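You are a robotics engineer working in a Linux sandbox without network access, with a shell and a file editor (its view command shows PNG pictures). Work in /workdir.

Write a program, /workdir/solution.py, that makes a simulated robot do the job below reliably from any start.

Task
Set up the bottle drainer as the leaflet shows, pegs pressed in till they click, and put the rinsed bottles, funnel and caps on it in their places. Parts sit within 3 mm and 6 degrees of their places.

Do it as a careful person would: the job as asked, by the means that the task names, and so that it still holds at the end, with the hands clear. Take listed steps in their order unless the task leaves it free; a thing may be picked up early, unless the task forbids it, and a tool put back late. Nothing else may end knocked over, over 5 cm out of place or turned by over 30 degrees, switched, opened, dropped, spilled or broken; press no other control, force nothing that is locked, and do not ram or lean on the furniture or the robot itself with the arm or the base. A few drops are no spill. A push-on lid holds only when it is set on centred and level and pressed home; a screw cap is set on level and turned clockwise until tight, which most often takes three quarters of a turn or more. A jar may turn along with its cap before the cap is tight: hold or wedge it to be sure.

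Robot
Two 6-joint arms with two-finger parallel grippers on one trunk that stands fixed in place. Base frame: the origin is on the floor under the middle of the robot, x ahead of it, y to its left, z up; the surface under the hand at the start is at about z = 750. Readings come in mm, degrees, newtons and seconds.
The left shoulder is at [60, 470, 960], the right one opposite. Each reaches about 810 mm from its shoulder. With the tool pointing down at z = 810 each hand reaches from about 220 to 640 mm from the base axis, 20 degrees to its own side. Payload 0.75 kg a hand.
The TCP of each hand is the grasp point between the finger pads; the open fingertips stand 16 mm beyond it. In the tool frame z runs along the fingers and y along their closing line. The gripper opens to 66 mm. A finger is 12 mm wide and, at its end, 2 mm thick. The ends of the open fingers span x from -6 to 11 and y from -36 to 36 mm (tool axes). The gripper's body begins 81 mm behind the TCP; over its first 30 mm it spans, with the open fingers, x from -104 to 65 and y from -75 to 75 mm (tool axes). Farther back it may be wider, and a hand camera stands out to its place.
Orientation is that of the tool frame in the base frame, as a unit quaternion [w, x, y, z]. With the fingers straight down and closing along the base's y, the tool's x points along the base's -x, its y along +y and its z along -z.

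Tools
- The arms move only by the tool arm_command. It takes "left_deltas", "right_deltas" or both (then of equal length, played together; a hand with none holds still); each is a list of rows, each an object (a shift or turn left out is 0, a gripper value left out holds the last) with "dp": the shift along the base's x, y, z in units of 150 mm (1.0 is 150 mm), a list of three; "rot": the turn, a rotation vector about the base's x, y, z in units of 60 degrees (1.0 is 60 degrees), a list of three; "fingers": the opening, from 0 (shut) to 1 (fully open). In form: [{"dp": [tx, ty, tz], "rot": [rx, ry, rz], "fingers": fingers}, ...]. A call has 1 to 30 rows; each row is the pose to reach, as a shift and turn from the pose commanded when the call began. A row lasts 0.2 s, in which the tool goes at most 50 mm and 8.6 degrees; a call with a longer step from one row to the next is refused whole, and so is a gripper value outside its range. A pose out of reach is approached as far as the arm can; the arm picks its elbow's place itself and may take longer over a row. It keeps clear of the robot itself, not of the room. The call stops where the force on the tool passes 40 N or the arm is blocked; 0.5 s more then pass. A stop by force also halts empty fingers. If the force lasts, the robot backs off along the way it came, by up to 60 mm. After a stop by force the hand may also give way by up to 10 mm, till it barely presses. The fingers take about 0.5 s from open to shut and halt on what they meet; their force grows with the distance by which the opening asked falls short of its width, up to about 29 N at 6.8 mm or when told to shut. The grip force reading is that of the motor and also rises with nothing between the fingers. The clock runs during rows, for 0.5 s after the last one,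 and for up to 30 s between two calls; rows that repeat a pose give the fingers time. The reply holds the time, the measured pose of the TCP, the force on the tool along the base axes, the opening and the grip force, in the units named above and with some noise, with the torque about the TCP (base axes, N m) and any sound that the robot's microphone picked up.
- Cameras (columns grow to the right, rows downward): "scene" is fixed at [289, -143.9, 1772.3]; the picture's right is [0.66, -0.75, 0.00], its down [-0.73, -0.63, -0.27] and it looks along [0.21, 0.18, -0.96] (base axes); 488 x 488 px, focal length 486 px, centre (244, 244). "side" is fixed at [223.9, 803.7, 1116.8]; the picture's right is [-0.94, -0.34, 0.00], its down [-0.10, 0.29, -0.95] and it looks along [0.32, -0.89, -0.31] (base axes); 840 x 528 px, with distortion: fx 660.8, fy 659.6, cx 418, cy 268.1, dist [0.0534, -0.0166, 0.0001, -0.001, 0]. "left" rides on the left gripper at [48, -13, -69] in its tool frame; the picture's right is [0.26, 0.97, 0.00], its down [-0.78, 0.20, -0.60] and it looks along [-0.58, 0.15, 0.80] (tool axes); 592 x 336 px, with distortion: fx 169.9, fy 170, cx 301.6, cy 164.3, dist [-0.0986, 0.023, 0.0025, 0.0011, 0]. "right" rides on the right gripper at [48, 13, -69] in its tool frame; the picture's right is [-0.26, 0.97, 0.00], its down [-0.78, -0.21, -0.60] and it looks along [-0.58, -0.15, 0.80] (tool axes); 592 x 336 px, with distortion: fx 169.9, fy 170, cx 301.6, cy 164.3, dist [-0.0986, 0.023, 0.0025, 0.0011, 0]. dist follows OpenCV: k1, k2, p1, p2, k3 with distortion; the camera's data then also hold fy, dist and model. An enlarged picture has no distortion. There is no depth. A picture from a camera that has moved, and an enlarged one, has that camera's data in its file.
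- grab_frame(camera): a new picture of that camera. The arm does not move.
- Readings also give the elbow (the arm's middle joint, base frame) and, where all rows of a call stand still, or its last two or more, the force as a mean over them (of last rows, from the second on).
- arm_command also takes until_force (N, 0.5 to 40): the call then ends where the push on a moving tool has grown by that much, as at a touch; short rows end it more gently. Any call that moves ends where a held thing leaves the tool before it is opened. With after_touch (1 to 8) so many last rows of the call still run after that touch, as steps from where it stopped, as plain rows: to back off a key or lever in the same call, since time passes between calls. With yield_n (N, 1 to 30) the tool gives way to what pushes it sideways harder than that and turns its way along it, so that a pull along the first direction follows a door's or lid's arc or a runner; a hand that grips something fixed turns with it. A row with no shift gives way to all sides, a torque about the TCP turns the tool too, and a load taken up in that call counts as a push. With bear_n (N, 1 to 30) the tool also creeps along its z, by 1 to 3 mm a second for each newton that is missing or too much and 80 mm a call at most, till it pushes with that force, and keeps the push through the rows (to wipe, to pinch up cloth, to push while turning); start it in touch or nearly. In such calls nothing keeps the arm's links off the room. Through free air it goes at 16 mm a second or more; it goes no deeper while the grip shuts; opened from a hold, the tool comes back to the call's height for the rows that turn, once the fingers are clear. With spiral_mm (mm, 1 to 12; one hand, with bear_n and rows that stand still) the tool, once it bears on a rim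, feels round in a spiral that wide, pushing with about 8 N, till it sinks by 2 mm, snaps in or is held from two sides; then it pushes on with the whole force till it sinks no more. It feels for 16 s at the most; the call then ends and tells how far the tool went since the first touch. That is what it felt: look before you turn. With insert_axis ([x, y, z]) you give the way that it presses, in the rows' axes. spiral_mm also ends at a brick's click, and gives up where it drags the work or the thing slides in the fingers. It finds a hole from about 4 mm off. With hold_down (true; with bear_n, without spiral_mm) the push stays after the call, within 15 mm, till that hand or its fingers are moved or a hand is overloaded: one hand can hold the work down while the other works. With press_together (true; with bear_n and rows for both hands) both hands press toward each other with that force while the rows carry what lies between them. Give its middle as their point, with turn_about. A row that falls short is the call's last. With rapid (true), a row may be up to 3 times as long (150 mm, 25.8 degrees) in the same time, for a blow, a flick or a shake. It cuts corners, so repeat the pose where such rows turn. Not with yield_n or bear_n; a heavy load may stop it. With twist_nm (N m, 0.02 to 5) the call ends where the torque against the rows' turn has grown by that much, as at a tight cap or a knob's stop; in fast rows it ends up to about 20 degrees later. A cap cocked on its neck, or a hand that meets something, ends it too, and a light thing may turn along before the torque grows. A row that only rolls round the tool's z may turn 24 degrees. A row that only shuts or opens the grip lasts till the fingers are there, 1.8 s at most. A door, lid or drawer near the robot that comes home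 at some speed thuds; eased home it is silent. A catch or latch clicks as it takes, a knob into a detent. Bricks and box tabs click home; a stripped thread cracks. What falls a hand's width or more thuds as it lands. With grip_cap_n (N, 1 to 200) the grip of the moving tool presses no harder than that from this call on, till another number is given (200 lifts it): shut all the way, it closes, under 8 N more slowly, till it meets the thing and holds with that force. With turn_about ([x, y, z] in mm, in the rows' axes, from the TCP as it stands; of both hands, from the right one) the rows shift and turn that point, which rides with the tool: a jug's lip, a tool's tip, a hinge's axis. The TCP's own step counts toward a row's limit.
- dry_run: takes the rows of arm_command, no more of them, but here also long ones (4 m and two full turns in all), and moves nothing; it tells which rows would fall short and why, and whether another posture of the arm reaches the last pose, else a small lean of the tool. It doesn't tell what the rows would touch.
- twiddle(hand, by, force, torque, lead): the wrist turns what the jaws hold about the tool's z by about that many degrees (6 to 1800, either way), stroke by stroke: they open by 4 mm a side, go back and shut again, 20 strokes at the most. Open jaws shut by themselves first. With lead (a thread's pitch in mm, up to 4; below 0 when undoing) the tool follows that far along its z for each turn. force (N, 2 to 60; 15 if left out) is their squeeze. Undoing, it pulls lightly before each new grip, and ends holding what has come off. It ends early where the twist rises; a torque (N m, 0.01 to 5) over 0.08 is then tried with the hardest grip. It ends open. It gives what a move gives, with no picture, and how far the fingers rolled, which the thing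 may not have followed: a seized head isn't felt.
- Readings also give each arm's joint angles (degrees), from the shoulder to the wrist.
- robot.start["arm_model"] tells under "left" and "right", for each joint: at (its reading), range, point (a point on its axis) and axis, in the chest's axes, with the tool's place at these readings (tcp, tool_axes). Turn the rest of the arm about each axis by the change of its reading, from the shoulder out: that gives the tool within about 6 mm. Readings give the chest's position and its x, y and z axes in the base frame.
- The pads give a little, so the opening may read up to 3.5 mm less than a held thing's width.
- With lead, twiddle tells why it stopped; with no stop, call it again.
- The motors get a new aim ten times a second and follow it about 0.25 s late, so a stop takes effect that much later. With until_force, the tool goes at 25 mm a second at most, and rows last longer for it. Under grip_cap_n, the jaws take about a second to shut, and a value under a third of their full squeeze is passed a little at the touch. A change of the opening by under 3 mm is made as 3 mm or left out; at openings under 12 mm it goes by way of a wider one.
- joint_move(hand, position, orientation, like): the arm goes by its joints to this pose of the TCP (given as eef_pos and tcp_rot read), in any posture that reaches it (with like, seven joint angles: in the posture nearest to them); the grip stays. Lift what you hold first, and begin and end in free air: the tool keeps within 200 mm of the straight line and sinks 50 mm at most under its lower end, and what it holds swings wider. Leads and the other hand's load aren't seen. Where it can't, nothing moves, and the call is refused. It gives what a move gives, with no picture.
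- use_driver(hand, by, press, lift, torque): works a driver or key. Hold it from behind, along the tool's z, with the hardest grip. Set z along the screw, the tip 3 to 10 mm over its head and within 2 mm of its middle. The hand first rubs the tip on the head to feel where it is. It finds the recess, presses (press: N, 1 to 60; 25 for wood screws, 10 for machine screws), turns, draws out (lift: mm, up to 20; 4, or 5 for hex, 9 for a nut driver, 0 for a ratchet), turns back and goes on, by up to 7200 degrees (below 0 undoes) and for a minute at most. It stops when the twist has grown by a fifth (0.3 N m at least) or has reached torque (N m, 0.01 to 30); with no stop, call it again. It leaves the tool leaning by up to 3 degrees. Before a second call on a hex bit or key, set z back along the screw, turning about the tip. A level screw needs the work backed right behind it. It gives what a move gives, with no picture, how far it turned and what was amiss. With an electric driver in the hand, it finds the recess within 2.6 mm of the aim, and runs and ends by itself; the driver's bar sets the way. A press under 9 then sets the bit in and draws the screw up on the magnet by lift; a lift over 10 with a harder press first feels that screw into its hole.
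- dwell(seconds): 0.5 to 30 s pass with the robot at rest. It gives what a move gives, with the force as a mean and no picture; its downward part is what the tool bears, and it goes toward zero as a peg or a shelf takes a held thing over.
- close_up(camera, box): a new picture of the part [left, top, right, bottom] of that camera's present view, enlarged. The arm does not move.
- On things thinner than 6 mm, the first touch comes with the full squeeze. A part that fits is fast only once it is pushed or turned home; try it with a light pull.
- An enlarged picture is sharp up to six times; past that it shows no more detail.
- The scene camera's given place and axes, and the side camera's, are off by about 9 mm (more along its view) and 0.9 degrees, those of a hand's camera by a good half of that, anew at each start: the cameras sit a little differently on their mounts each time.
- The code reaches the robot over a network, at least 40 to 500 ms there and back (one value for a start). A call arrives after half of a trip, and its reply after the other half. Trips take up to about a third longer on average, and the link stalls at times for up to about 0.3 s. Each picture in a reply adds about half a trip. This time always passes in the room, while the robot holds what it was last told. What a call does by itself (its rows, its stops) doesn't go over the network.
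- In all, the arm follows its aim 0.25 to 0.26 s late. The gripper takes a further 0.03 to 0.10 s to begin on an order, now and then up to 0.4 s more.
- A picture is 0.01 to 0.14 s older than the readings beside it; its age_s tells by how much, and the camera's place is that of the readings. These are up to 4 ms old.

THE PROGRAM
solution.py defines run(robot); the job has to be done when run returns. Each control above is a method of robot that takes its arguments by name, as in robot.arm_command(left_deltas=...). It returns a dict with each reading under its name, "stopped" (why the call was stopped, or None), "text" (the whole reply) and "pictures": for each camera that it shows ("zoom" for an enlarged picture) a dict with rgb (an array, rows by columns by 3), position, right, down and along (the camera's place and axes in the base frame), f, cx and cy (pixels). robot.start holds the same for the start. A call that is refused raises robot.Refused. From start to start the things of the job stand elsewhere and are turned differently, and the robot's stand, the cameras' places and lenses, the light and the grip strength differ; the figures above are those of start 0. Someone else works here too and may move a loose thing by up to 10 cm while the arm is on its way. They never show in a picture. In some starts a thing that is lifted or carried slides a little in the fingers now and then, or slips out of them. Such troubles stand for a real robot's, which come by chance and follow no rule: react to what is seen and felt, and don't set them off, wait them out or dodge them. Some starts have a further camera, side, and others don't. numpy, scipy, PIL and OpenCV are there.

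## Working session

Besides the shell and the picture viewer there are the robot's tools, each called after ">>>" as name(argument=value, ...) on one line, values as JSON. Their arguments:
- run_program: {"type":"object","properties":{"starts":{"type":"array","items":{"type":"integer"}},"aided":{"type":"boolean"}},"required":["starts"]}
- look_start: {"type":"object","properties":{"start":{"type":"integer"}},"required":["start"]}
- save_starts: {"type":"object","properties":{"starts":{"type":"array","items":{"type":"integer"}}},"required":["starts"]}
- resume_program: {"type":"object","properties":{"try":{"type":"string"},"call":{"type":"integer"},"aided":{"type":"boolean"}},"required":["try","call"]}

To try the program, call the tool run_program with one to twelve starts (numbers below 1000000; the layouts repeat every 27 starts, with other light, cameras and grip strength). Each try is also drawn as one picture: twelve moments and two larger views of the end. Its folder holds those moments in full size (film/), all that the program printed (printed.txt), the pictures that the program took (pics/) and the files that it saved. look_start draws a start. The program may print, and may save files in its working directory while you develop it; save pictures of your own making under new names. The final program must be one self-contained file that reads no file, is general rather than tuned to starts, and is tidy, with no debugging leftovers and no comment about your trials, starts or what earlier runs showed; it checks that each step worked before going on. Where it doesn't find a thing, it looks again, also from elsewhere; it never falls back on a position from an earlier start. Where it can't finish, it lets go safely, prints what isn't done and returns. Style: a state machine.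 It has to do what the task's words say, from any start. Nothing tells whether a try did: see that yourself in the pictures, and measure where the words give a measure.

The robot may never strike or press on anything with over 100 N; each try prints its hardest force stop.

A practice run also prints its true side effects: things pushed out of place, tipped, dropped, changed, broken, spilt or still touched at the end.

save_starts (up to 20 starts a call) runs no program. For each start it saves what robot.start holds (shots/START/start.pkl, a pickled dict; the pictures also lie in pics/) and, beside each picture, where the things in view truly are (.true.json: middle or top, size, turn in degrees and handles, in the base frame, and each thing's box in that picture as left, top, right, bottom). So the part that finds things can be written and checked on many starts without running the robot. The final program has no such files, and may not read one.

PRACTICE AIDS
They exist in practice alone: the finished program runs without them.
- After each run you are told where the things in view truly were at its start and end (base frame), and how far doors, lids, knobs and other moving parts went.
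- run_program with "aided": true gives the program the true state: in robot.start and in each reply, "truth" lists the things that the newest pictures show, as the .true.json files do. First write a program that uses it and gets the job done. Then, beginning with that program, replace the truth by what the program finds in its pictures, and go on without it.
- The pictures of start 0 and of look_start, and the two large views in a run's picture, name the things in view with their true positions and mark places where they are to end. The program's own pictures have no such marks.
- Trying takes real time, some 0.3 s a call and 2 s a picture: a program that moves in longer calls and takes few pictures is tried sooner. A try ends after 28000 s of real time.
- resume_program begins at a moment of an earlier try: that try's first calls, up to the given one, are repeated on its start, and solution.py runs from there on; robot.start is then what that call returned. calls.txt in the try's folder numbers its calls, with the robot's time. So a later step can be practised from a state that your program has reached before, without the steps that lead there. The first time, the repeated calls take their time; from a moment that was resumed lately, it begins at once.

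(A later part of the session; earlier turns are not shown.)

>>> run_program(starts=[160,180,141,142,143,144,145,146,148,149,150,151], aided=true)

```text
start 160: the program ran to its end; ended at 1166 s after 715 calls; force stops 0; side effects: none; picture: runs/035_start160/film.png
truly, at the start (base frame, mm): bottle drainer middle [454.0, -85.0, 762.0], turned -89.0 degrees; cap rail middle [382.0, -401.0, 768.0], turned -88.0 degrees; rinsed pink bottle middle [516.0, 270.0, 771.0], turned -89.0 degrees; rinsed cap middle [313.0, -307.0, 763.0], turned -88.0 degrees; rinsed green bottle middle [518.0, 195.0, 771.0], turned -89.0 degrees; rinsed cap middle [279.0, -236.0, 759.0], turned 163.0 degrees; rinsed orange bottle middle [363.0, 192.0, 769.0], turned -89.0 degrees; rinsed cap middle [324.0, -361.0, 763.0], turned -20.0 degrees; rinsed purple bottle middle [364.0, 117.0, 769.0], turned -89.0 degrees; rinsed cap middle [306.0, -446.0, 763.0], turned -175.0 degrees; rinsed yellow bottle middle [361.0, 267.0, 769.0], turned -89.0 degrees; rinsed cap middle [319.0, -499.0, 763.0], turned -88.0 degrees; small funnel middle [526.0, 121.0, 787.0], turned -89.0 degrees; long peg middle [441.0, -299.0, 830.0], turned -88.0 degrees; long peg middle [442.0, -339.0, 830.0], turned -88.0 degrees; long peg middle [443.0, -379.0, 830.0], turned -88.0 degrees
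truly, at the end (base frame, mm): bottle drainer middle [454.0, -85.0, 762.0], turned -89.0 degrees; cap rail middle [384.0, -87.0, 776.0], turned 91.0 degrees; rinsed pink bottle middle [511.0, -2.0, 845.0], turned 90.0 degrees; rinsed cap middle [383.0, -42.0, 787.0], turned 169.0 degrees; rinsed green bottle middle [513.0, -167.0, 845.0], turned -90.0 degrees; rinsed cap middle [384.0, 0.0, 787.0], turned -164.0 degrees; rinsed orange bottle middle [445.0, -3.0, 826.0], turned 92.0 degrees; rinsed cap middle [384.0, -87.0, 787.0], turned -139.0 degrees; rinsed purple bottle middle [446.0, -84.0, 826.0], turned -90.0 degrees; rinsed cap middle [385.0, -129.0, 787.0], turned 66.0 degrees; rinsed yellow bottle middle [447.0, -168.0, 826.0], turned -90.0 degrees; rinsed cap middle [385.0, -175.0, 787.0], turned -163.0 degrees; small funnel middle [512.0, -84.0, 803.0], turned 123.0 degrees; long peg middle [511.0, -2.0, 830.0], turned 40.0 degrees; long peg middle [512.0, -84.0, 830.0], turned 59.0 degrees; long peg middle [514.0, -166.0, 830.0], turned -30.0 degrees
SUMMARY done 18/18; 94 redo middle long peg [3.27 1.42] | 131 press right long peg: the right long peg did not snap in | 154 redo right long peg [2.27 0.99] | 173 fetch cap rail: the right arm did not get there: stopped in row 4 (right hand): the held thing left the tool; the commanded pose is now the measured one | 472 align orange bottle: the orange bottle has slid in the fingers

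start 180: the program ran to its end; ended at 1589 s after 699 calls; force stops 0; side effects: dry cap2 is still touched; picture: runs/035_start180/film.png
truly, at the start (base frame, mm): bottle drainer middle [395.0, -150.0, 762.0], turned -90.0 degrees; cap rail middle [363.0, -449.0, 768.0], turned -88.0 degrees; rinsed pink bottle middle [453.0, 207.0, 771.0], turned -90.0 degrees; rinsed cap middle [260.0, -284.0, 759.0], turned -117.0 degrees; rinsed green bottle middle [453.0, 132.0, 771.0], turned -90.0 degrees; rinsed cap middle [295.0, -404.0, 763.0], turned -88.0 degrees; rinsed orange bottle middle [298.0, 132.0, 769.0], turned -90.0 degrees; rinsed cap middle [252.0, -404.0, 764.0], turned -88.0 degrees; rinsed purple bottle middle [298.0, 57.0, 769.0], turned -90.0 degrees; rinsed cap middle [299.0, -500.0, 763.0], turned -88.0 degrees; rinsed yellow bottle middle [298.0, 207.0, 769.0], turned -90.0 degrees; rinsed cap middle [301.0, -548.0, 763.0], turned -88.0 degrees; small funnel middle [460.0, 58.0, 787.0], turned -90.0 degrees; long peg middle [421.0, -347.0, 830.0], turned -88.0 degrees; long peg middle [423.0, -387.0, 830.0], turned -88.0 degrees; long peg middle [424.0, -427.0, 830.0], turned -88.0 degrees
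truly, at the end (base frame, mm): bottle drainer middle [395.0, -150.0, 762.0], turned -90.0 degrees; cap rail middle [325.0, -149.0, 776.0], turned 90.0 degrees; rinsed pink bottle middle [452.0, -68.0, 845.0], turned -91.0 degrees; rinsed cap middle [326.0, -63.0, 787.0], turned -71.0 degrees; rinsed green bottle middle [452.0, -232.0, 845.0], turned -91.0 degrees; rinsed cap middle [325.0, -107.0, 787.0], turned 136.0 degrees; rinsed orange bottle middle [387.0, -67.0, 827.0], turned -91.0 degrees; rinsed cap middle [253.0, -404.0, 786.0], turned -89.0 degrees; rinsed purple bottle middle [386.0, -150.0, 827.0], turned -91.0 degrees; rinsed cap middle [325.0, -151.0, 787.0], turned 101.0 degrees; rinsed yellow bottle middle [386.0, -232.0, 826.0], turned -92.0 degrees; rinsed cap middle [326.0, -194.0, 787.0], turned 60.0 degrees; small funnel middle [453.0, -151.0, 803.0], turned -160.0 degrees; long peg middle [453.0, -68.0, 830.0], turned -46.0 degrees; long peg middle [453.0, -150.0, 830.0], turned 74.0 degrees; long peg middle [453.0, -232.0, 830.0], turned 75.0 degrees
SUMMARY done 17/18; 125 redo right long peg [4.07 1.76] | 621 fetch cap 5: the cap 5 is jammed on the rim of its tray | 33s d14 z1 t1 o30.9 | 58s d14 z1 t1 o31.1 | 84s d14 z3 t1 o30.9 | 109s d22 z1 t0 o32.3 | 135s d22 z1 t0 o32.1 | 160s d22 z2 t0 o32.1 | 186s d22 z2 t1 o32.1 | 212s d22 z1 t0 o32.3 | 237s d22 z1 t0 o32.1 | 262s d22 z2 t0 o32.1 | 288s d22 z2 t1 o32.1 | 313s d22 z1 t1 o32.3 | 339s d22 z2 t1 o32.3 | 364s d22 z3 t1 o32.1 | 390s d22 z3 t1 o32.1 | 416s d22 z3 t1 o32.1 | 441s d22 z3 t1 o32.1 | 445s lift z22 t6 o30.9

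start 141: the program ran to its end; ended at 1182 s after 738 calls; force stops 0; side effects: none; picture: runs/035_start141/film.png
truly, at the start (base frame, mm): bottle drainer middle [508.0, -140.0, 762.0], turned -94.0 degrees; cap rail middle [452.0, -440.0, 768.0], turned -88.0 degrees; rinsed pink bottle middle [564.0, 214.0, 771.0], turned -91.0 degrees; rinsed cap middle [383.0, -346.0, 763.0], turned -88.0 degrees; rinsed green bottle middle [563.0, 139.0, 771.0], turned -91.0 degrees; rinsed cap middle [559.0, -340.0, 759.0], turned -151.0 degrees; rinsed orange bottle middle [408.0, 141.0, 769.0], turned -91.0 degrees; rinsed cap middle [386.0, -442.0, 763.0], turned -88.0 degrees; rinsed purple bottle middle [407.0, 66.0, 769.0], turned -91.0 degrees; rinsed cap middle [388.0, -490.0, 763.0], turned -88.0 degrees; rinsed yellow bottle middle [409.0, 216.0, 769.0], turned -91.0 degrees; rinsed cap middle [390.0, -538.0, 763.0], turned -88.0 degrees; small funnel middle [569.0, 65.0, 787.0], turned -91.0 degrees; long peg middle [511.0, -338.0, 830.0], turned -88.0 degrees; long peg middle [512.0, -378.0, 830.0], turned -88.0 degrees; long peg middle [514.0, -418.0, 830.0], turned -88.0 degrees
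truly, at the end (base frame, mm): bottle drainer middle [509.0, -141.0, 762.0], turned -94.0 degrees; cap rail middle [440.0, -136.0, 776.0], turned 86.0 degrees; rinsed pink bottle middle [573.0, -64.0, 845.0], turned -95.0 degrees; rinsed cap middle [442.0, -93.0, 787.0], turned 30.0 degrees; rinsed green bottle middle [560.0, -227.0, 844.0], turned -95.0 degrees; rinsed cap middle [445.0, -48.0, 787.0], turned -140.0 degrees; rinsed orange bottle middle [506.0, -59.0, 826.0], turned -96.0 degrees; rinsed cap middle [440.0, -134.0, 787.0], turned 71.0 degrees; rinsed purple bottle middle [501.0, -141.0, 826.0], turned -94.0 degrees; rinsed cap middle [436.0, -179.0, 787.0], turned 56.0 degrees; rinsed yellow bottle middle [494.0, -222.0, 827.0], turned -95.0 degrees; rinsed cap middle [433.0, -223.0, 787.0], turned 101.0 degrees; small funnel middle [566.0, -146.0, 803.0], turned 29.0 degrees; long peg middle [573.0, -63.0, 830.0], turned 27.0 degrees; long peg middle [567.0, -145.0, 830.0], turned 54.0 degrees; long peg middle [561.0, -227.0, 830.0], turned 55.0 degrees
SUMMARY done 18/18; 70 redo left long peg [2.79 1.21] | 248 redo right short peg [2.7  1.61] | 279 fetch funnel: the funnel is not where it was | 610 redo cap 2 [1.97 0.05] | 627 redo cap 2 [1.96 0.23]

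start 142: the program ran to its end; ended at 1032 s after 738 calls; force stops 0; side effects: none; picture: runs/035_start142/film.png
truly, at the start (base frame, mm): bottle drainer middle [417.0, 41.0, 762.0], turned -91.0 degrees; cap rail middle [350.0, -253.0, 768.0], turned -91.0 degrees; rinsed pink bottle middle [462.0, 394.0, 771.0], turned -90.0 degrees; rinsed cap middle [285.0, -156.0, 763.0], turned -91.0 degrees; rinsed green bottle middle [462.0, 319.0, 771.0], turned -90.0 degrees; rinsed cap middle [284.0, -204.0, 763.0], turned -91.0 degrees; rinsed orange bottle middle [307.0, 319.0, 769.0], turned -90.0 degrees; rinsed cap middle [284.0, -252.0, 763.0], turned -91.0 degrees; rinsed purple bottle middle [307.0, 244.0, 769.0], turned -90.0 degrees; rinsed cap middle [459.0, -298.0, 759.0], turned 22.0 degrees; rinsed yellow bottle middle [307.0, 394.0, 769.0], turned -90.0 degrees; rinsed cap middle [282.0, -348.0, 763.0], turned -91.0 degrees; small funnel middle [470.0, 246.0, 787.0], turned -90.0 degrees; long peg middle [413.0, -154.0, 830.0], turned -91.0 degrees; long peg middle [413.0, -194.0, 830.0], turned -91.0 degrees; long peg middle [412.0, -234.0, 830.0], turned -91.0 degrees
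truly, at the end (base frame, mm): bottle drainer middle [417.0, 42.0, 762.0], turned -91.0 degrees; cap rail middle [347.0, 43.0, 776.0], turned -91.0 degrees; rinsed pink bottle middle [476.0, 123.0, 844.0], turned 89.0 degrees; rinsed cap middle [349.0, 131.0, 787.0], turned -3.0 degrees; rinsed green bottle middle [473.0, -42.0, 845.0], turned 91.0 degrees; rinsed cap middle [348.0, 85.0, 787.0], turned -38.0 degrees; rinsed orange bottle middle [410.0, 124.0, 826.0], turned 88.0 degrees; rinsed cap middle [348.0, 44.0, 787.0], turned 28.0 degrees; rinsed purple bottle middle [409.0, 42.0, 826.0], turned 88.0 degrees; rinsed cap middle [346.0, -2.0, 787.0], turned 36.0 degrees; rinsed yellow bottle middle [407.0, -40.0, 827.0], turned -91.0 degrees; rinsed cap middle [346.0, -44.0, 787.0], turned 43.0 degrees; small funnel middle [475.0, 42.0, 803.0], turned -1.0 degrees; long peg middle [477.0, 122.0, 830.0], turned 16.0 degrees; long peg middle [475.0, 41.0, 830.0], turned 29.0 degrees; long peg middle [474.0, -41.0, 830.0], turned -60.0 degrees
SUMMARY done 18/18; 506 fetch cap 2: the cap 2 is not where it was | 661 redo green bottle [2.04 3.51] | 683 redo green bottle [2.7  2.76] | 708 redo green bottle [2.24 1.81]

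start 143: the program ran to its end; ended at 1168 s after 650 calls; force stops 0; side effects: none; picture: runs/035_start143/film.png
truly, at the start (base frame, mm): bottle drainer middle [398.0, 7.0, 762.0], turned -92.0 degrees; cap rail middle [372.0, -303.0, 768.0], turned -89.0 degrees; rinsed pink bottle middle [453.0, 357.0, 771.0], turned -90.0 degrees; rinsed cap middle [252.0, -136.0, 759.0], turned -29.0 degrees; rinsed green bottle middle [453.0, 282.0, 771.0], turned -90.0 degrees; rinsed cap middle [305.0, -256.0, 763.0], turned -89.0 degrees; rinsed orange bottle middle [298.0, 282.0, 769.0], turned -90.0 degrees; rinsed cap middle [306.0, -304.0, 763.0], turned -89.0 degrees; rinsed purple bottle middle [298.0, 207.0, 769.0], turned -90.0 degrees; rinsed cap middle [307.0, -352.0, 763.0], turned -89.0 degrees; rinsed yellow bottle middle [298.0, 357.0, 769.0], turned -90.0 degrees; rinsed cap middle [308.0, -400.0, 763.0], turned -89.0 degrees; small funnel middle [460.0, 208.0, 787.0], turned -90.0 degrees; long peg middle [432.0, -201.0, 830.0], turned -89.0 degrees; long peg middle [432.0, -241.0, 830.0], turned -89.0 degrees; long peg middle [433.0, -281.0, 830.0], turned -89.0 degrees
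truly, at the end (base frame, mm): bottle drainer middle [398.0, 7.0, 762.0], turned -92.0 degrees; cap rail middle [329.0, 10.0, 776.0], turned -92.0 degrees; rinsed pink bottle middle [459.0, 87.0, 845.0], turned 88.0 degrees; rinsed cap middle [331.0, 53.0, 787.0], turned 149.0 degrees; rinsed green bottle middle [453.0, -77.0, 845.0], turned -92.0 degrees; rinsed cap middle [331.0, 97.0, 787.0], turned 43.0 degrees; rinsed orange bottle middle [394.0, 90.0, 827.0], turned -93.0 degrees; rinsed cap middle [328.0, 10.0, 787.0], turned 44.0 degrees; rinsed purple bottle middle [390.0, 8.0, 827.0], turned 86.0 degrees; rinsed cap middle [326.0, -35.0, 787.0], turned 29.0 degrees; rinsed yellow bottle middle [386.0, -76.0, 826.0], turned -94.0 degrees; rinsed cap middle [324.0, -78.0, 787.0], turned 53.0 degrees; small funnel middle [456.0, 5.0, 803.0], turned -119.0 degrees; long peg middle [459.0, 87.0, 830.0], turned -29.0 degrees; long peg middle [456.0, 5.0, 830.0], turned -61.0 degrees; long peg middle [453.0, -78.0, 830.0], turned 57.0 degrees
SUMMARY done 18/18; 68 redo left long peg [2.67 1.17]

start 144: the program ran to its end; ended at 880 s after 627 calls; force stops 0; side effects: none; picture: runs/035_start144/film.png
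truly, at the start (base frame, mm): bottle drainer middle [424.0, -36.0, 762.0], turned -91.0 degrees; cap rail middle [328.0, -346.0, 768.0], turned -87.0 degrees; rinsed pink bottle middle [454.0, 314.0, 771.0], turned -90.0 degrees; rinsed cap middle [459.0, -374.0, 759.0], turned -19.0 degrees; rinsed green bottle middle [454.0, 239.0, 771.0], turned -90.0 degrees; rinsed cap middle [260.0, -301.0, 763.0], turned -87.0 degrees; rinsed orange bottle middle [299.0, 240.0, 769.0], turned -90.0 degrees; rinsed cap middle [232.0, -245.0, 763.0], turned -24.0 degrees; rinsed purple bottle middle [298.0, 165.0, 769.0], turned -90.0 degrees; rinsed cap middle [264.0, -397.0, 763.0], turned -87.0 degrees; rinsed yellow bottle middle [299.0, 315.0, 769.0], turned -90.0 degrees; rinsed cap middle [266.0, -445.0, 763.0], turned -87.0 degrees; small funnel middle [461.0, 165.0, 787.0], turned -90.0 degrees; long peg middle [385.0, -243.0, 830.0], turned -87.0 degrees; long peg middle [387.0, -283.0, 830.0], turned -87.0 degrees; long peg middle [389.0, -323.0, 830.0], turned -87.0 degrees
truly, at the end (base frame, mm): bottle drainer middle [424.0, -36.0, 762.0], turned -91.0 degrees; cap rail middle [354.0, -34.0, 776.0], turned 89.0 degrees; rinsed pink bottle middle [483.0, 45.0, 845.0], turned 89.0 degrees; rinsed cap middle [354.0, -35.0, 787.0], turned 7.0 degrees; rinsed green bottle middle [480.0, -119.0, 845.0], turned -91.0 degrees; rinsed cap middle [355.0, 9.0, 787.0], turned 119.0 degrees; rinsed orange bottle middle [418.0, 46.0, 826.0], turned -92.0 degrees; rinsed cap middle [356.0, 53.0, 787.0], turned -146.0 degrees; rinsed purple bottle middle [416.0, -37.0, 826.0], turned 88.0 degrees; rinsed cap middle [353.0, -79.0, 787.0], turned 32.0 degrees; rinsed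 yellow bottle middle [415.0, -118.0, 827.0], turned -93.0 degrees; rinsed cap middle [353.0, -122.0, 787.0], turned 60.0 degrees; small funnel middle [482.0, -37.0, 803.0], turned -16.0 degrees; long peg middle [484.0, 44.0, 830.0], turned -28.0 degrees; long peg middle [482.0, -38.0, 830.0], turned 59.0 degrees; long peg middle [480.0, -119.0, 830.0], turned -34.0 degrees
SUMMARY done 18/18; 72 redo left long peg [4.44 1.93] | 142 redo right long peg [4.19 1.8 ]

start 145: the program ran to its end; ended at 1274 s after 672 calls; force stops 0; side effects: none; picture: runs/035_start145/film.png
truly, at the start (base frame, mm): bottle drainer middle [457.0, -155.0, 762.0], turned -97.0 degrees; cap rail middle [376.0, -461.0, 768.0], turned -87.0 degrees; rinsed pink bottle middle [513.0, 207.0, 771.0], turned -95.0 degrees; rinsed cap middle [305.0, -368.0, 763.0], turned -87.0 degrees; rinsed green bottle middle [506.0, 132.0, 771.0], turned -95.0 degrees; rinsed cap middle [308.0, -416.0, 763.0], turned -87.0 degrees; rinsed orange bottle middle [352.0, 146.0, 769.0], turned -95.0 degrees; rinsed cap middle [311.0, -510.0, 763.0], turned -93.0 degrees; rinsed purple bottle middle [345.0, 72.0, 769.0], turned -95.0 degrees; rinsed cap middle [512.0, -330.0, 759.0], turned -156.0 degrees; rinsed yellow bottle middle [359.0, 221.0, 769.0], turned -95.0 degrees; rinsed cap middle [315.0, -560.0, 763.0], turned -87.0 degrees; small funnel middle [507.0, 58.0, 787.0], turned -95.0 degrees; long peg middle [433.0, -358.0, 830.0], turned -87.0 degrees; long peg middle [435.0, -398.0, 830.0], turned -87.0 degrees; long peg middle [437.0, -438.0, 830.0], turned -87.0 degrees
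truly, at the end (base frame, mm): bottle drainer middle [457.0, -155.0, 762.0], turned -97.0 degrees; cap rail middle [388.0, -146.0, 776.0], turned 83.0 degrees; rinsed pink bottle middle [525.0, -82.0, 845.0], turned -98.0 degrees; rinsed cap middle [401.0, -60.0, 787.0], turned -5.0 degrees; rinsed green bottle middle [504.0, -245.0, 844.0], turned -100.0 degrees; rinsed cap middle [388.0, -147.0, 787.0], turned 145.0 degrees; rinsed orange bottle middle [459.0, -73.0, 826.0], turned -95.0 degrees; rinsed cap middle [383.0, -190.0, 787.0], turned 154.0 degrees; rinsed purple bottle middle [449.0, -155.0, 826.0], turned -98.0 degrees; rinsed cap middle [394.0, -102.0, 787.0], turned -180.0 degrees; rinsed yellow bottle middle [438.0, -236.0, 826.0], turned -97.0 degrees; rinsed cap middle [376.0, -234.0, 787.0], turned -154.0 degrees; small funnel middle [514.0, -162.0, 803.0], turned -148.0 degrees; long peg middle [526.0, -82.0, 830.0], turned -39.0 degrees; long peg middle [515.0, -163.0, 830.0], turned 66.0 degrees; long peg middle [505.0, -244.0, 830.0], turned 83.0 degrees
SUMMARY done 18/18; 74 redo left long peg [3.24 1.4 ] | 117 redo middle long peg [2.48 1.07] | 260 redo right short peg [2.57 1.54]

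start 146: the program ran to its end; ended at 1128 s after 697 calls; force stops 0; side effects: none; picture: runs/035_start146/film.png
truly, at the start (base frame, mm): bottle drainer middle [497.0, -40.0, 762.0], turned -86.0 degrees; cap rail middle [443.0, -341.0, 768.0], turned -88.0 degrees; rinsed pink bottle middle [571.0, 322.0, 771.0], turned -91.0 degrees; rinsed cap middle [373.0, -248.0, 763.0], turned -88.0 degrees; rinsed green bottle middle [570.0, 247.0, 771.0], turned -91.0 degrees; rinsed cap middle [375.0, -296.0, 763.0], turned -88.0 degrees; rinsed orange bottle middle [415.0, 249.0, 769.0], turned -91.0 degrees; rinsed cap middle [377.0, -344.0, 763.0], turned -88.0 degrees; rinsed purple bottle middle [414.0, 174.0, 769.0], turned -91.0 degrees; rinsed cap middle [379.0, -392.0, 763.0], turned -88.0 degrees; rinsed yellow bottle middle [416.0, 324.0, 769.0], turned -91.0 degrees; rinsed cap middle [381.0, -440.0, 763.0], turned -88.0 degrees; small funnel middle [577.0, 173.0, 787.0], turned -91.0 degrees; long peg middle [501.0, -239.0, 830.0], turned -88.0 degrees; long peg middle [503.0, -279.0, 830.0], turned -88.0 degrees; long peg middle [504.0, -319.0, 830.0], turned -88.0 degrees
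truly, at the end (base frame, mm): bottle drainer middle [497.0, -40.0, 762.0], turned -86.0 degrees; cap rail middle [427.0, -44.0, 776.0], turned -86.0 degrees; rinsed pink bottle middle [549.0, 46.0, 845.0], turned 93.0 degrees; rinsed cap middle [421.0, 42.0, 787.0], turned -145.0 degrees; rinsed green bottle middle [560.0, -117.0, 844.0], turned -86.0 degrees; rinsed cap middle [425.0, -1.0, 787.0], turned -160.0 degrees; rinsed orange bottle middle [483.0, 41.0, 826.0], turned 94.0 degrees; rinsed cap middle [427.0, -45.0, 787.0], turned -9.0 degrees; rinsed purple bottle middle [489.0, -40.0, 826.0], turned -87.0 degrees; rinsed cap middle [430.0, -88.0, 787.0], turned -174.0 degrees; rinsed yellow bottle middle [495.0, -121.0, 826.0], turned -87.0 degrees; rinsed cap middle [433.0, -132.0, 787.0], turned -160.0 degrees; small funnel middle [554.0, -35.0, 803.0], turned 6.0 degrees; long peg middle [549.0, 46.0, 830.0], turned 5.0 degrees; long peg middle [555.0, -36.0, 830.0], turned 18.0 degrees; long peg middle [560.0, -118.0, 830.0], turned 34.0 degrees
SUMMARY done 18/18; 97 redo middle long peg [5.69 2.44] | 339 redo green bottle [0.93 5.1 ] | 557 redo cap 1 [2.15 0.11]

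start 148: the program ran to its end; ended at 1242 s after 723 calls; force stops 0; side effects: none; picture: runs/035_start148/film.png
truly, at the start (base frame, mm): bottle drainer middle [427.0, -9.0, 762.0], turned -93.0 degrees; cap rail middle [366.0, -294.0, 768.0], turned -90.0 degrees; rinsed pink bottle middle [462.0, 368.0, 771.0], turned -93.0 degrees; rinsed cap middle [300.0, -198.0, 763.0], turned -90.0 degrees; rinsed green bottle middle [458.0, 293.0, 771.0], turned -93.0 degrees; rinsed cap middle [300.0, -246.0, 763.0], turned -90.0 degrees; rinsed orange bottle middle [303.0, 301.0, 769.0], turned -93.0 degrees; rinsed cap middle [300.0, -294.0, 763.0], turned -90.0 degrees; rinsed purple bottle middle [300.0, 226.0, 769.0], turned -93.0 degrees; rinsed cap middle [300.0, -342.0, 763.0], turned -90.0 degrees; rinsed yellow bottle middle [307.0, 376.0, 769.0], turned -93.0 degrees; rinsed cap middle [300.0, -390.0, 763.0], turned -90.0 degrees; small funnel middle [462.0, 219.0, 787.0], turned -93.0 degrees; long peg middle [428.0, -194.0, 830.0], turned -90.0 degrees; long peg middle [428.0, -234.0, 830.0], turned -90.0 degrees; long peg middle [428.0, -274.0, 830.0], turned -90.0 degrees
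truly, at the end (base frame, mm): bottle drainer middle [427.0, -8.0, 762.0], turned -93.0 degrees; cap rail middle [358.0, -6.0, 776.0], turned -93.0 degrees; rinsed pink bottle middle [489.0, 70.0, 845.0], turned 87.0 degrees; rinsed cap middle [362.0, 84.0, 787.0], turned -154.0 degrees; rinsed green bottle middle [481.0, -94.0, 845.0], turned -93.0 degrees; rinsed cap middle [360.0, 39.0, 787.0], turned -4.0 degrees; rinsed orange bottle middle [423.0, 74.0, 827.0], turned -93.0 degrees; rinsed cap middle [358.0, -4.0, 787.0], turned 27.0 degrees; rinsed purple bottle middle [419.0, -8.0, 826.0], turned -92.0 degrees; rinsed cap middle [354.0, -49.0, 787.0], turned 10.0 degrees; rinsed yellow bottle middle [416.0, -89.0, 827.0], turned -94.0 degrees; rinsed cap middle [353.0, -92.0, 787.0], turned 58.0 degrees; small funnel middle [485.0, -11.0, 803.0], turned 8.0 degrees; long peg middle [489.0, 70.0, 830.0], turned -32.0 degrees; long peg middle [485.0, -11.0, 830.0], turned 29.0 degrees; long peg middle [481.0, -93.0, 830.0], turned -47.0 degrees
SUMMARY done 18/18; 99 redo middle long peg [3.1  1.36] | 264 fetch funnel: the funnel is not where it was | 349 redo green bottle [2.63 3.25] | 369 redo green bottle [2.23 1.21]

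start 149: the program ran to its end; ended at 1108 s after 743 calls; force stops 0; side effects: none; picture: runs/035_start149/film.png
truly, at the start (base frame, mm): bottle drainer middle [461.0, -96.0, 762.0], turned -83.0 degrees; cap rail middle [396.0, -390.0, 768.0], turned -92.0 degrees; rinsed pink bottle middle [515.0, 263.0, 771.0], turned -95.0 degrees; rinsed cap middle [316.0, -283.0, 763.0], turned -174.0 degrees; rinsed green bottle middle [509.0, 189.0, 771.0], turned -95.0 degrees; rinsed cap middle [331.0, -340.0, 763.0], turned -92.0 degrees; rinsed orange bottle middle [354.0, 202.0, 769.0], turned -95.0 degrees; rinsed cap middle [330.0, -388.0, 763.0], turned -92.0 degrees; rinsed purple bottle middle [348.0, 127.0, 769.0], turned -95.0 degrees; rinsed cap middle [328.0, -436.0, 763.0], turned -92.0 degrees; rinsed yellow bottle middle [361.0, 277.0, 769.0], turned -95.0 degrees; rinsed cap middle [327.0, -484.0, 763.0], turned -92.0 degrees; small funnel middle [510.0, 115.0, 787.0], turned -95.0 degrees; long peg middle [460.0, -292.0, 830.0], turned -92.0 degrees; long peg middle [459.0, -332.0, 830.0], turned -92.0 degrees; long peg middle [458.0, -372.0, 830.0], turned -92.0 degrees
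truly, at the end (base frame, mm): bottle drainer middle [461.0, -97.0, 762.0], turned -83.0 degrees; cap rail middle [392.0, -105.0, 776.0], turned 97.0 degrees; rinsed pink bottle middle [508.0, -8.0, 845.0], turned -82.0 degrees; rinsed cap middle [380.0, -17.0, 787.0], turned 60.0 degrees; rinsed green bottle middle [528.0, -171.0, 845.0], turned -87.0 degrees; rinsed cap middle [386.0, -62.0, 787.0], turned 47.0 degrees; rinsed orange bottle middle [442.0, -17.0, 826.0], turned 96.0 degrees; rinsed cap middle [391.0, -106.0, 787.0], turned 63.0 degrees; rinsed purple bottle middle [452.0, -98.0, 827.0], turned -84.0 degrees; rinsed cap middle [398.0, -148.0, 787.0], turned 61.0 degrees; rinsed yellow bottle middle [462.0, -179.0, 826.0], turned -84.0 degrees; rinsed cap middle [402.0, -192.0, 787.0], turned 58.0 degrees; small funnel middle [517.0, -88.0, 803.0], turned -103.0 degrees; long peg middle [508.0, -8.0, 830.0], turned -26.0 degrees; long peg middle [517.0, -89.0, 830.0], turned 51.0 degrees; long peg middle [528.0, -171.0, 830.0], turned 34.0 degrees
SUMMARY done 18/18; 68 redo left long peg [4.98 2.17] | 108 redo middle long peg [2.68 1.2 ] | 243 redo middle short peg [2.37 1.45] | 673 redo cap 5 [2.38 0.8 ]

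start 150: the program ran to its end; ended at 1333 s after 780 calls; force stops 0; side effects: none; picture: runs/035_start150/film.png
truly, at the start (base frame, mm): bottle drainer middle [591.0, -105.0, 762.0], turned -92.0 degrees; cap rail middle [520.0, -402.0, 768.0], turned -88.0 degrees; rinsed pink bottle middle [618.0, 242.0, 771.0], turned -90.0 degrees; rinsed cap middle [453.0, -350.0, 763.0], turned 2.0 degrees; rinsed green bottle middle [618.0, 167.0, 771.0], turned -90.0 degrees; rinsed cap middle [414.0, -236.0, 759.0], turned -118.0 degrees; rinsed orange bottle middle [463.0, 167.0, 769.0], turned -90.0 degrees; rinsed cap middle [436.0, -401.0, 763.0], turned -121.0 degrees; rinsed purple bottle middle [463.0, 92.0, 769.0], turned -90.0 degrees; rinsed cap middle [456.0, -452.0, 763.0], turned -88.0 degrees; rinsed yellow bottle middle [463.0, 242.0, 769.0], turned -90.0 degrees; rinsed cap middle [457.0, -500.0, 763.0], turned -88.0 degrees; small funnel middle [625.0, 93.0, 787.0], turned -90.0 degrees; long peg middle [579.0, -300.0, 830.0], turned -88.0 degrees; long peg middle [581.0, -340.0, 830.0], turned -88.0 degrees; long peg middle [582.0, -380.0, 830.0], turned -88.0 degrees
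truly, at the end (base frame, mm): bottle drainer middle [504.0, -106.0, 762.0], turned -84.0 degrees; cap rail middle [435.0, -113.0, 776.0], turned -84.0 degrees; rinsed pink bottle middle [553.0, -18.0, 845.0], turned -83.0 degrees; rinsed cap middle [430.0, -70.0, 787.0], turned 68.0 degrees; rinsed green bottle middle [569.0, -180.0, 844.0], turned -85.0 degrees; rinsed cap middle [425.0, -26.0, 787.0], turned -108.0 degrees; rinsed orange bottle middle [487.0, -25.0, 827.0], turned -84.0 degrees; rinsed cap middle [434.0, -114.0, 787.0], turned 125.0 degrees; rinsed purple bottle middle [496.0, -106.0, 827.0], turned -83.0 degrees; rinsed cap middle [438.0, -158.0, 787.0], turned 69.0 degrees; rinsed yellow bottle middle [504.0, -187.0, 826.0], turned -86.0 degrees; rinsed cap middle [444.0, -201.0, 787.0], turned 84.0 degrees; small funnel middle [564.0, 92.0, 787.0], turned -55.0 degrees; long peg middle [552.0, -18.0, 830.0], turned 21.0 degrees; long peg middle [561.0, -99.0, 830.0], turned 49.0 degrees; long peg middle [570.0, -181.0, 830.0], turned 50.0 degrees
SUMMARY done 17/18; 46 draw_near None: the fingers did not close on the wall of the drainer | 125 redo middle long peg [2.55 1.09]

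start 151: the program ran to its end; ended at 1385 s after 880 calls; force stops 0; side effects: none; picture: runs/035_start151/film.png
truly, at the start (base frame, mm): bottle drainer middle [513.0, 52.0, 762.0], turned -91.0 degrees; cap rail middle [471.0, -247.0, 768.0], turned -94.0 degrees; rinsed pink bottle middle [561.0, 429.0, 771.0], turned -88.0 degrees; rinsed cap middle [426.0, -148.0, 763.0], turned 14.0 degrees; rinsed green bottle middle [564.0, 354.0, 771.0], turned -88.0 degrees; rinsed cap middle [408.0, -194.0, 763.0], turned -94.0 degrees; rinsed orange bottle middle [409.0, 348.0, 769.0], turned -88.0 degrees; rinsed cap middle [378.0, -242.0, 763.0], turned 104.0 degrees; rinsed purple bottle middle [411.0, 273.0, 769.0], turned -88.0 degrees; rinsed cap middle [401.0, -290.0, 763.0], turned -94.0 degrees; rinsed yellow bottle middle [406.0, 423.0, 769.0], turned -88.0 degrees; rinsed cap middle [398.0, -338.0, 763.0], turned -94.0 degrees; small funnel middle [574.0, 281.0, 787.0], turned -88.0 degrees; long peg middle [540.0, -152.0, 830.0], turned -94.0 degrees; long peg middle [537.0, -192.0, 830.0], turned -94.0 degrees; long peg middle [534.0, -232.0, 830.0], turned -94.0 degrees
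truly, at the end (base frame, mm): bottle drainer middle [481.0, 48.0, 762.0], turned -92.0 degrees; cap rail middle [411.0, 50.0, 776.0], turned -92.0 degrees; rinsed pink bottle middle [542.0, 128.0, 845.0], turned 87.0 degrees; rinsed cap middle [414.0, 138.0, 787.0], turned -20.0 degrees; rinsed green bottle middle [536.0, -36.0, 845.0], turned -97.0 degrees; rinsed cap middle [414.0, 96.0, 787.0], turned 158.0 degrees; rinsed orange bottle middle [475.0, 129.0, 827.0], turned 89.0 degrees; rinsed cap middle [411.0, 49.0, 787.0], turned 137.0 degrees; rinsed purple bottle middle [473.0, 48.0, 827.0], turned 88.0 degrees; rinsed cap middle [410.0, 7.0, 787.0], turned -40.0 degrees; rinsed yellow bottle middle [470.0, -35.0, 826.0], turned -92.0 degrees; rinsed cap middle [407.0, -37.0, 787.0], turned -22.0 degrees; small funnel middle [538.0, 46.0, 803.0], turned -134.0 degrees; long peg middle [542.0, 128.0, 830.0], turned -151.0 degrees; long peg middle [538.0, 45.0, 830.0], turned -30.0 degrees; long peg middle [536.0, -36.0, 830.0], turned 14.0 degrees
SUMMARY done 18/18; 98 redo left long peg [3.52 1.53] | 153 redo middle long peg [3.59 1.56] | 198 redo right long peg [3.4  1.47] | 260 press left short peg: the left short peg did not snap in | 284 redo left short peg [2.25 1.34] | 301 redo left short peg [3.67 2.16] | 552 redo orange bottle [3.98 3.  ] | 576 redo orange bottle [2.54 1.72] | 602 redo orange bottle [2.73 2.07] | 761 redo cap 3 [2.19 0.7 ] | 779 redo cap 3 [2.09 0.7 ] | 827 redo cap 4 [3.08 0.76]
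```

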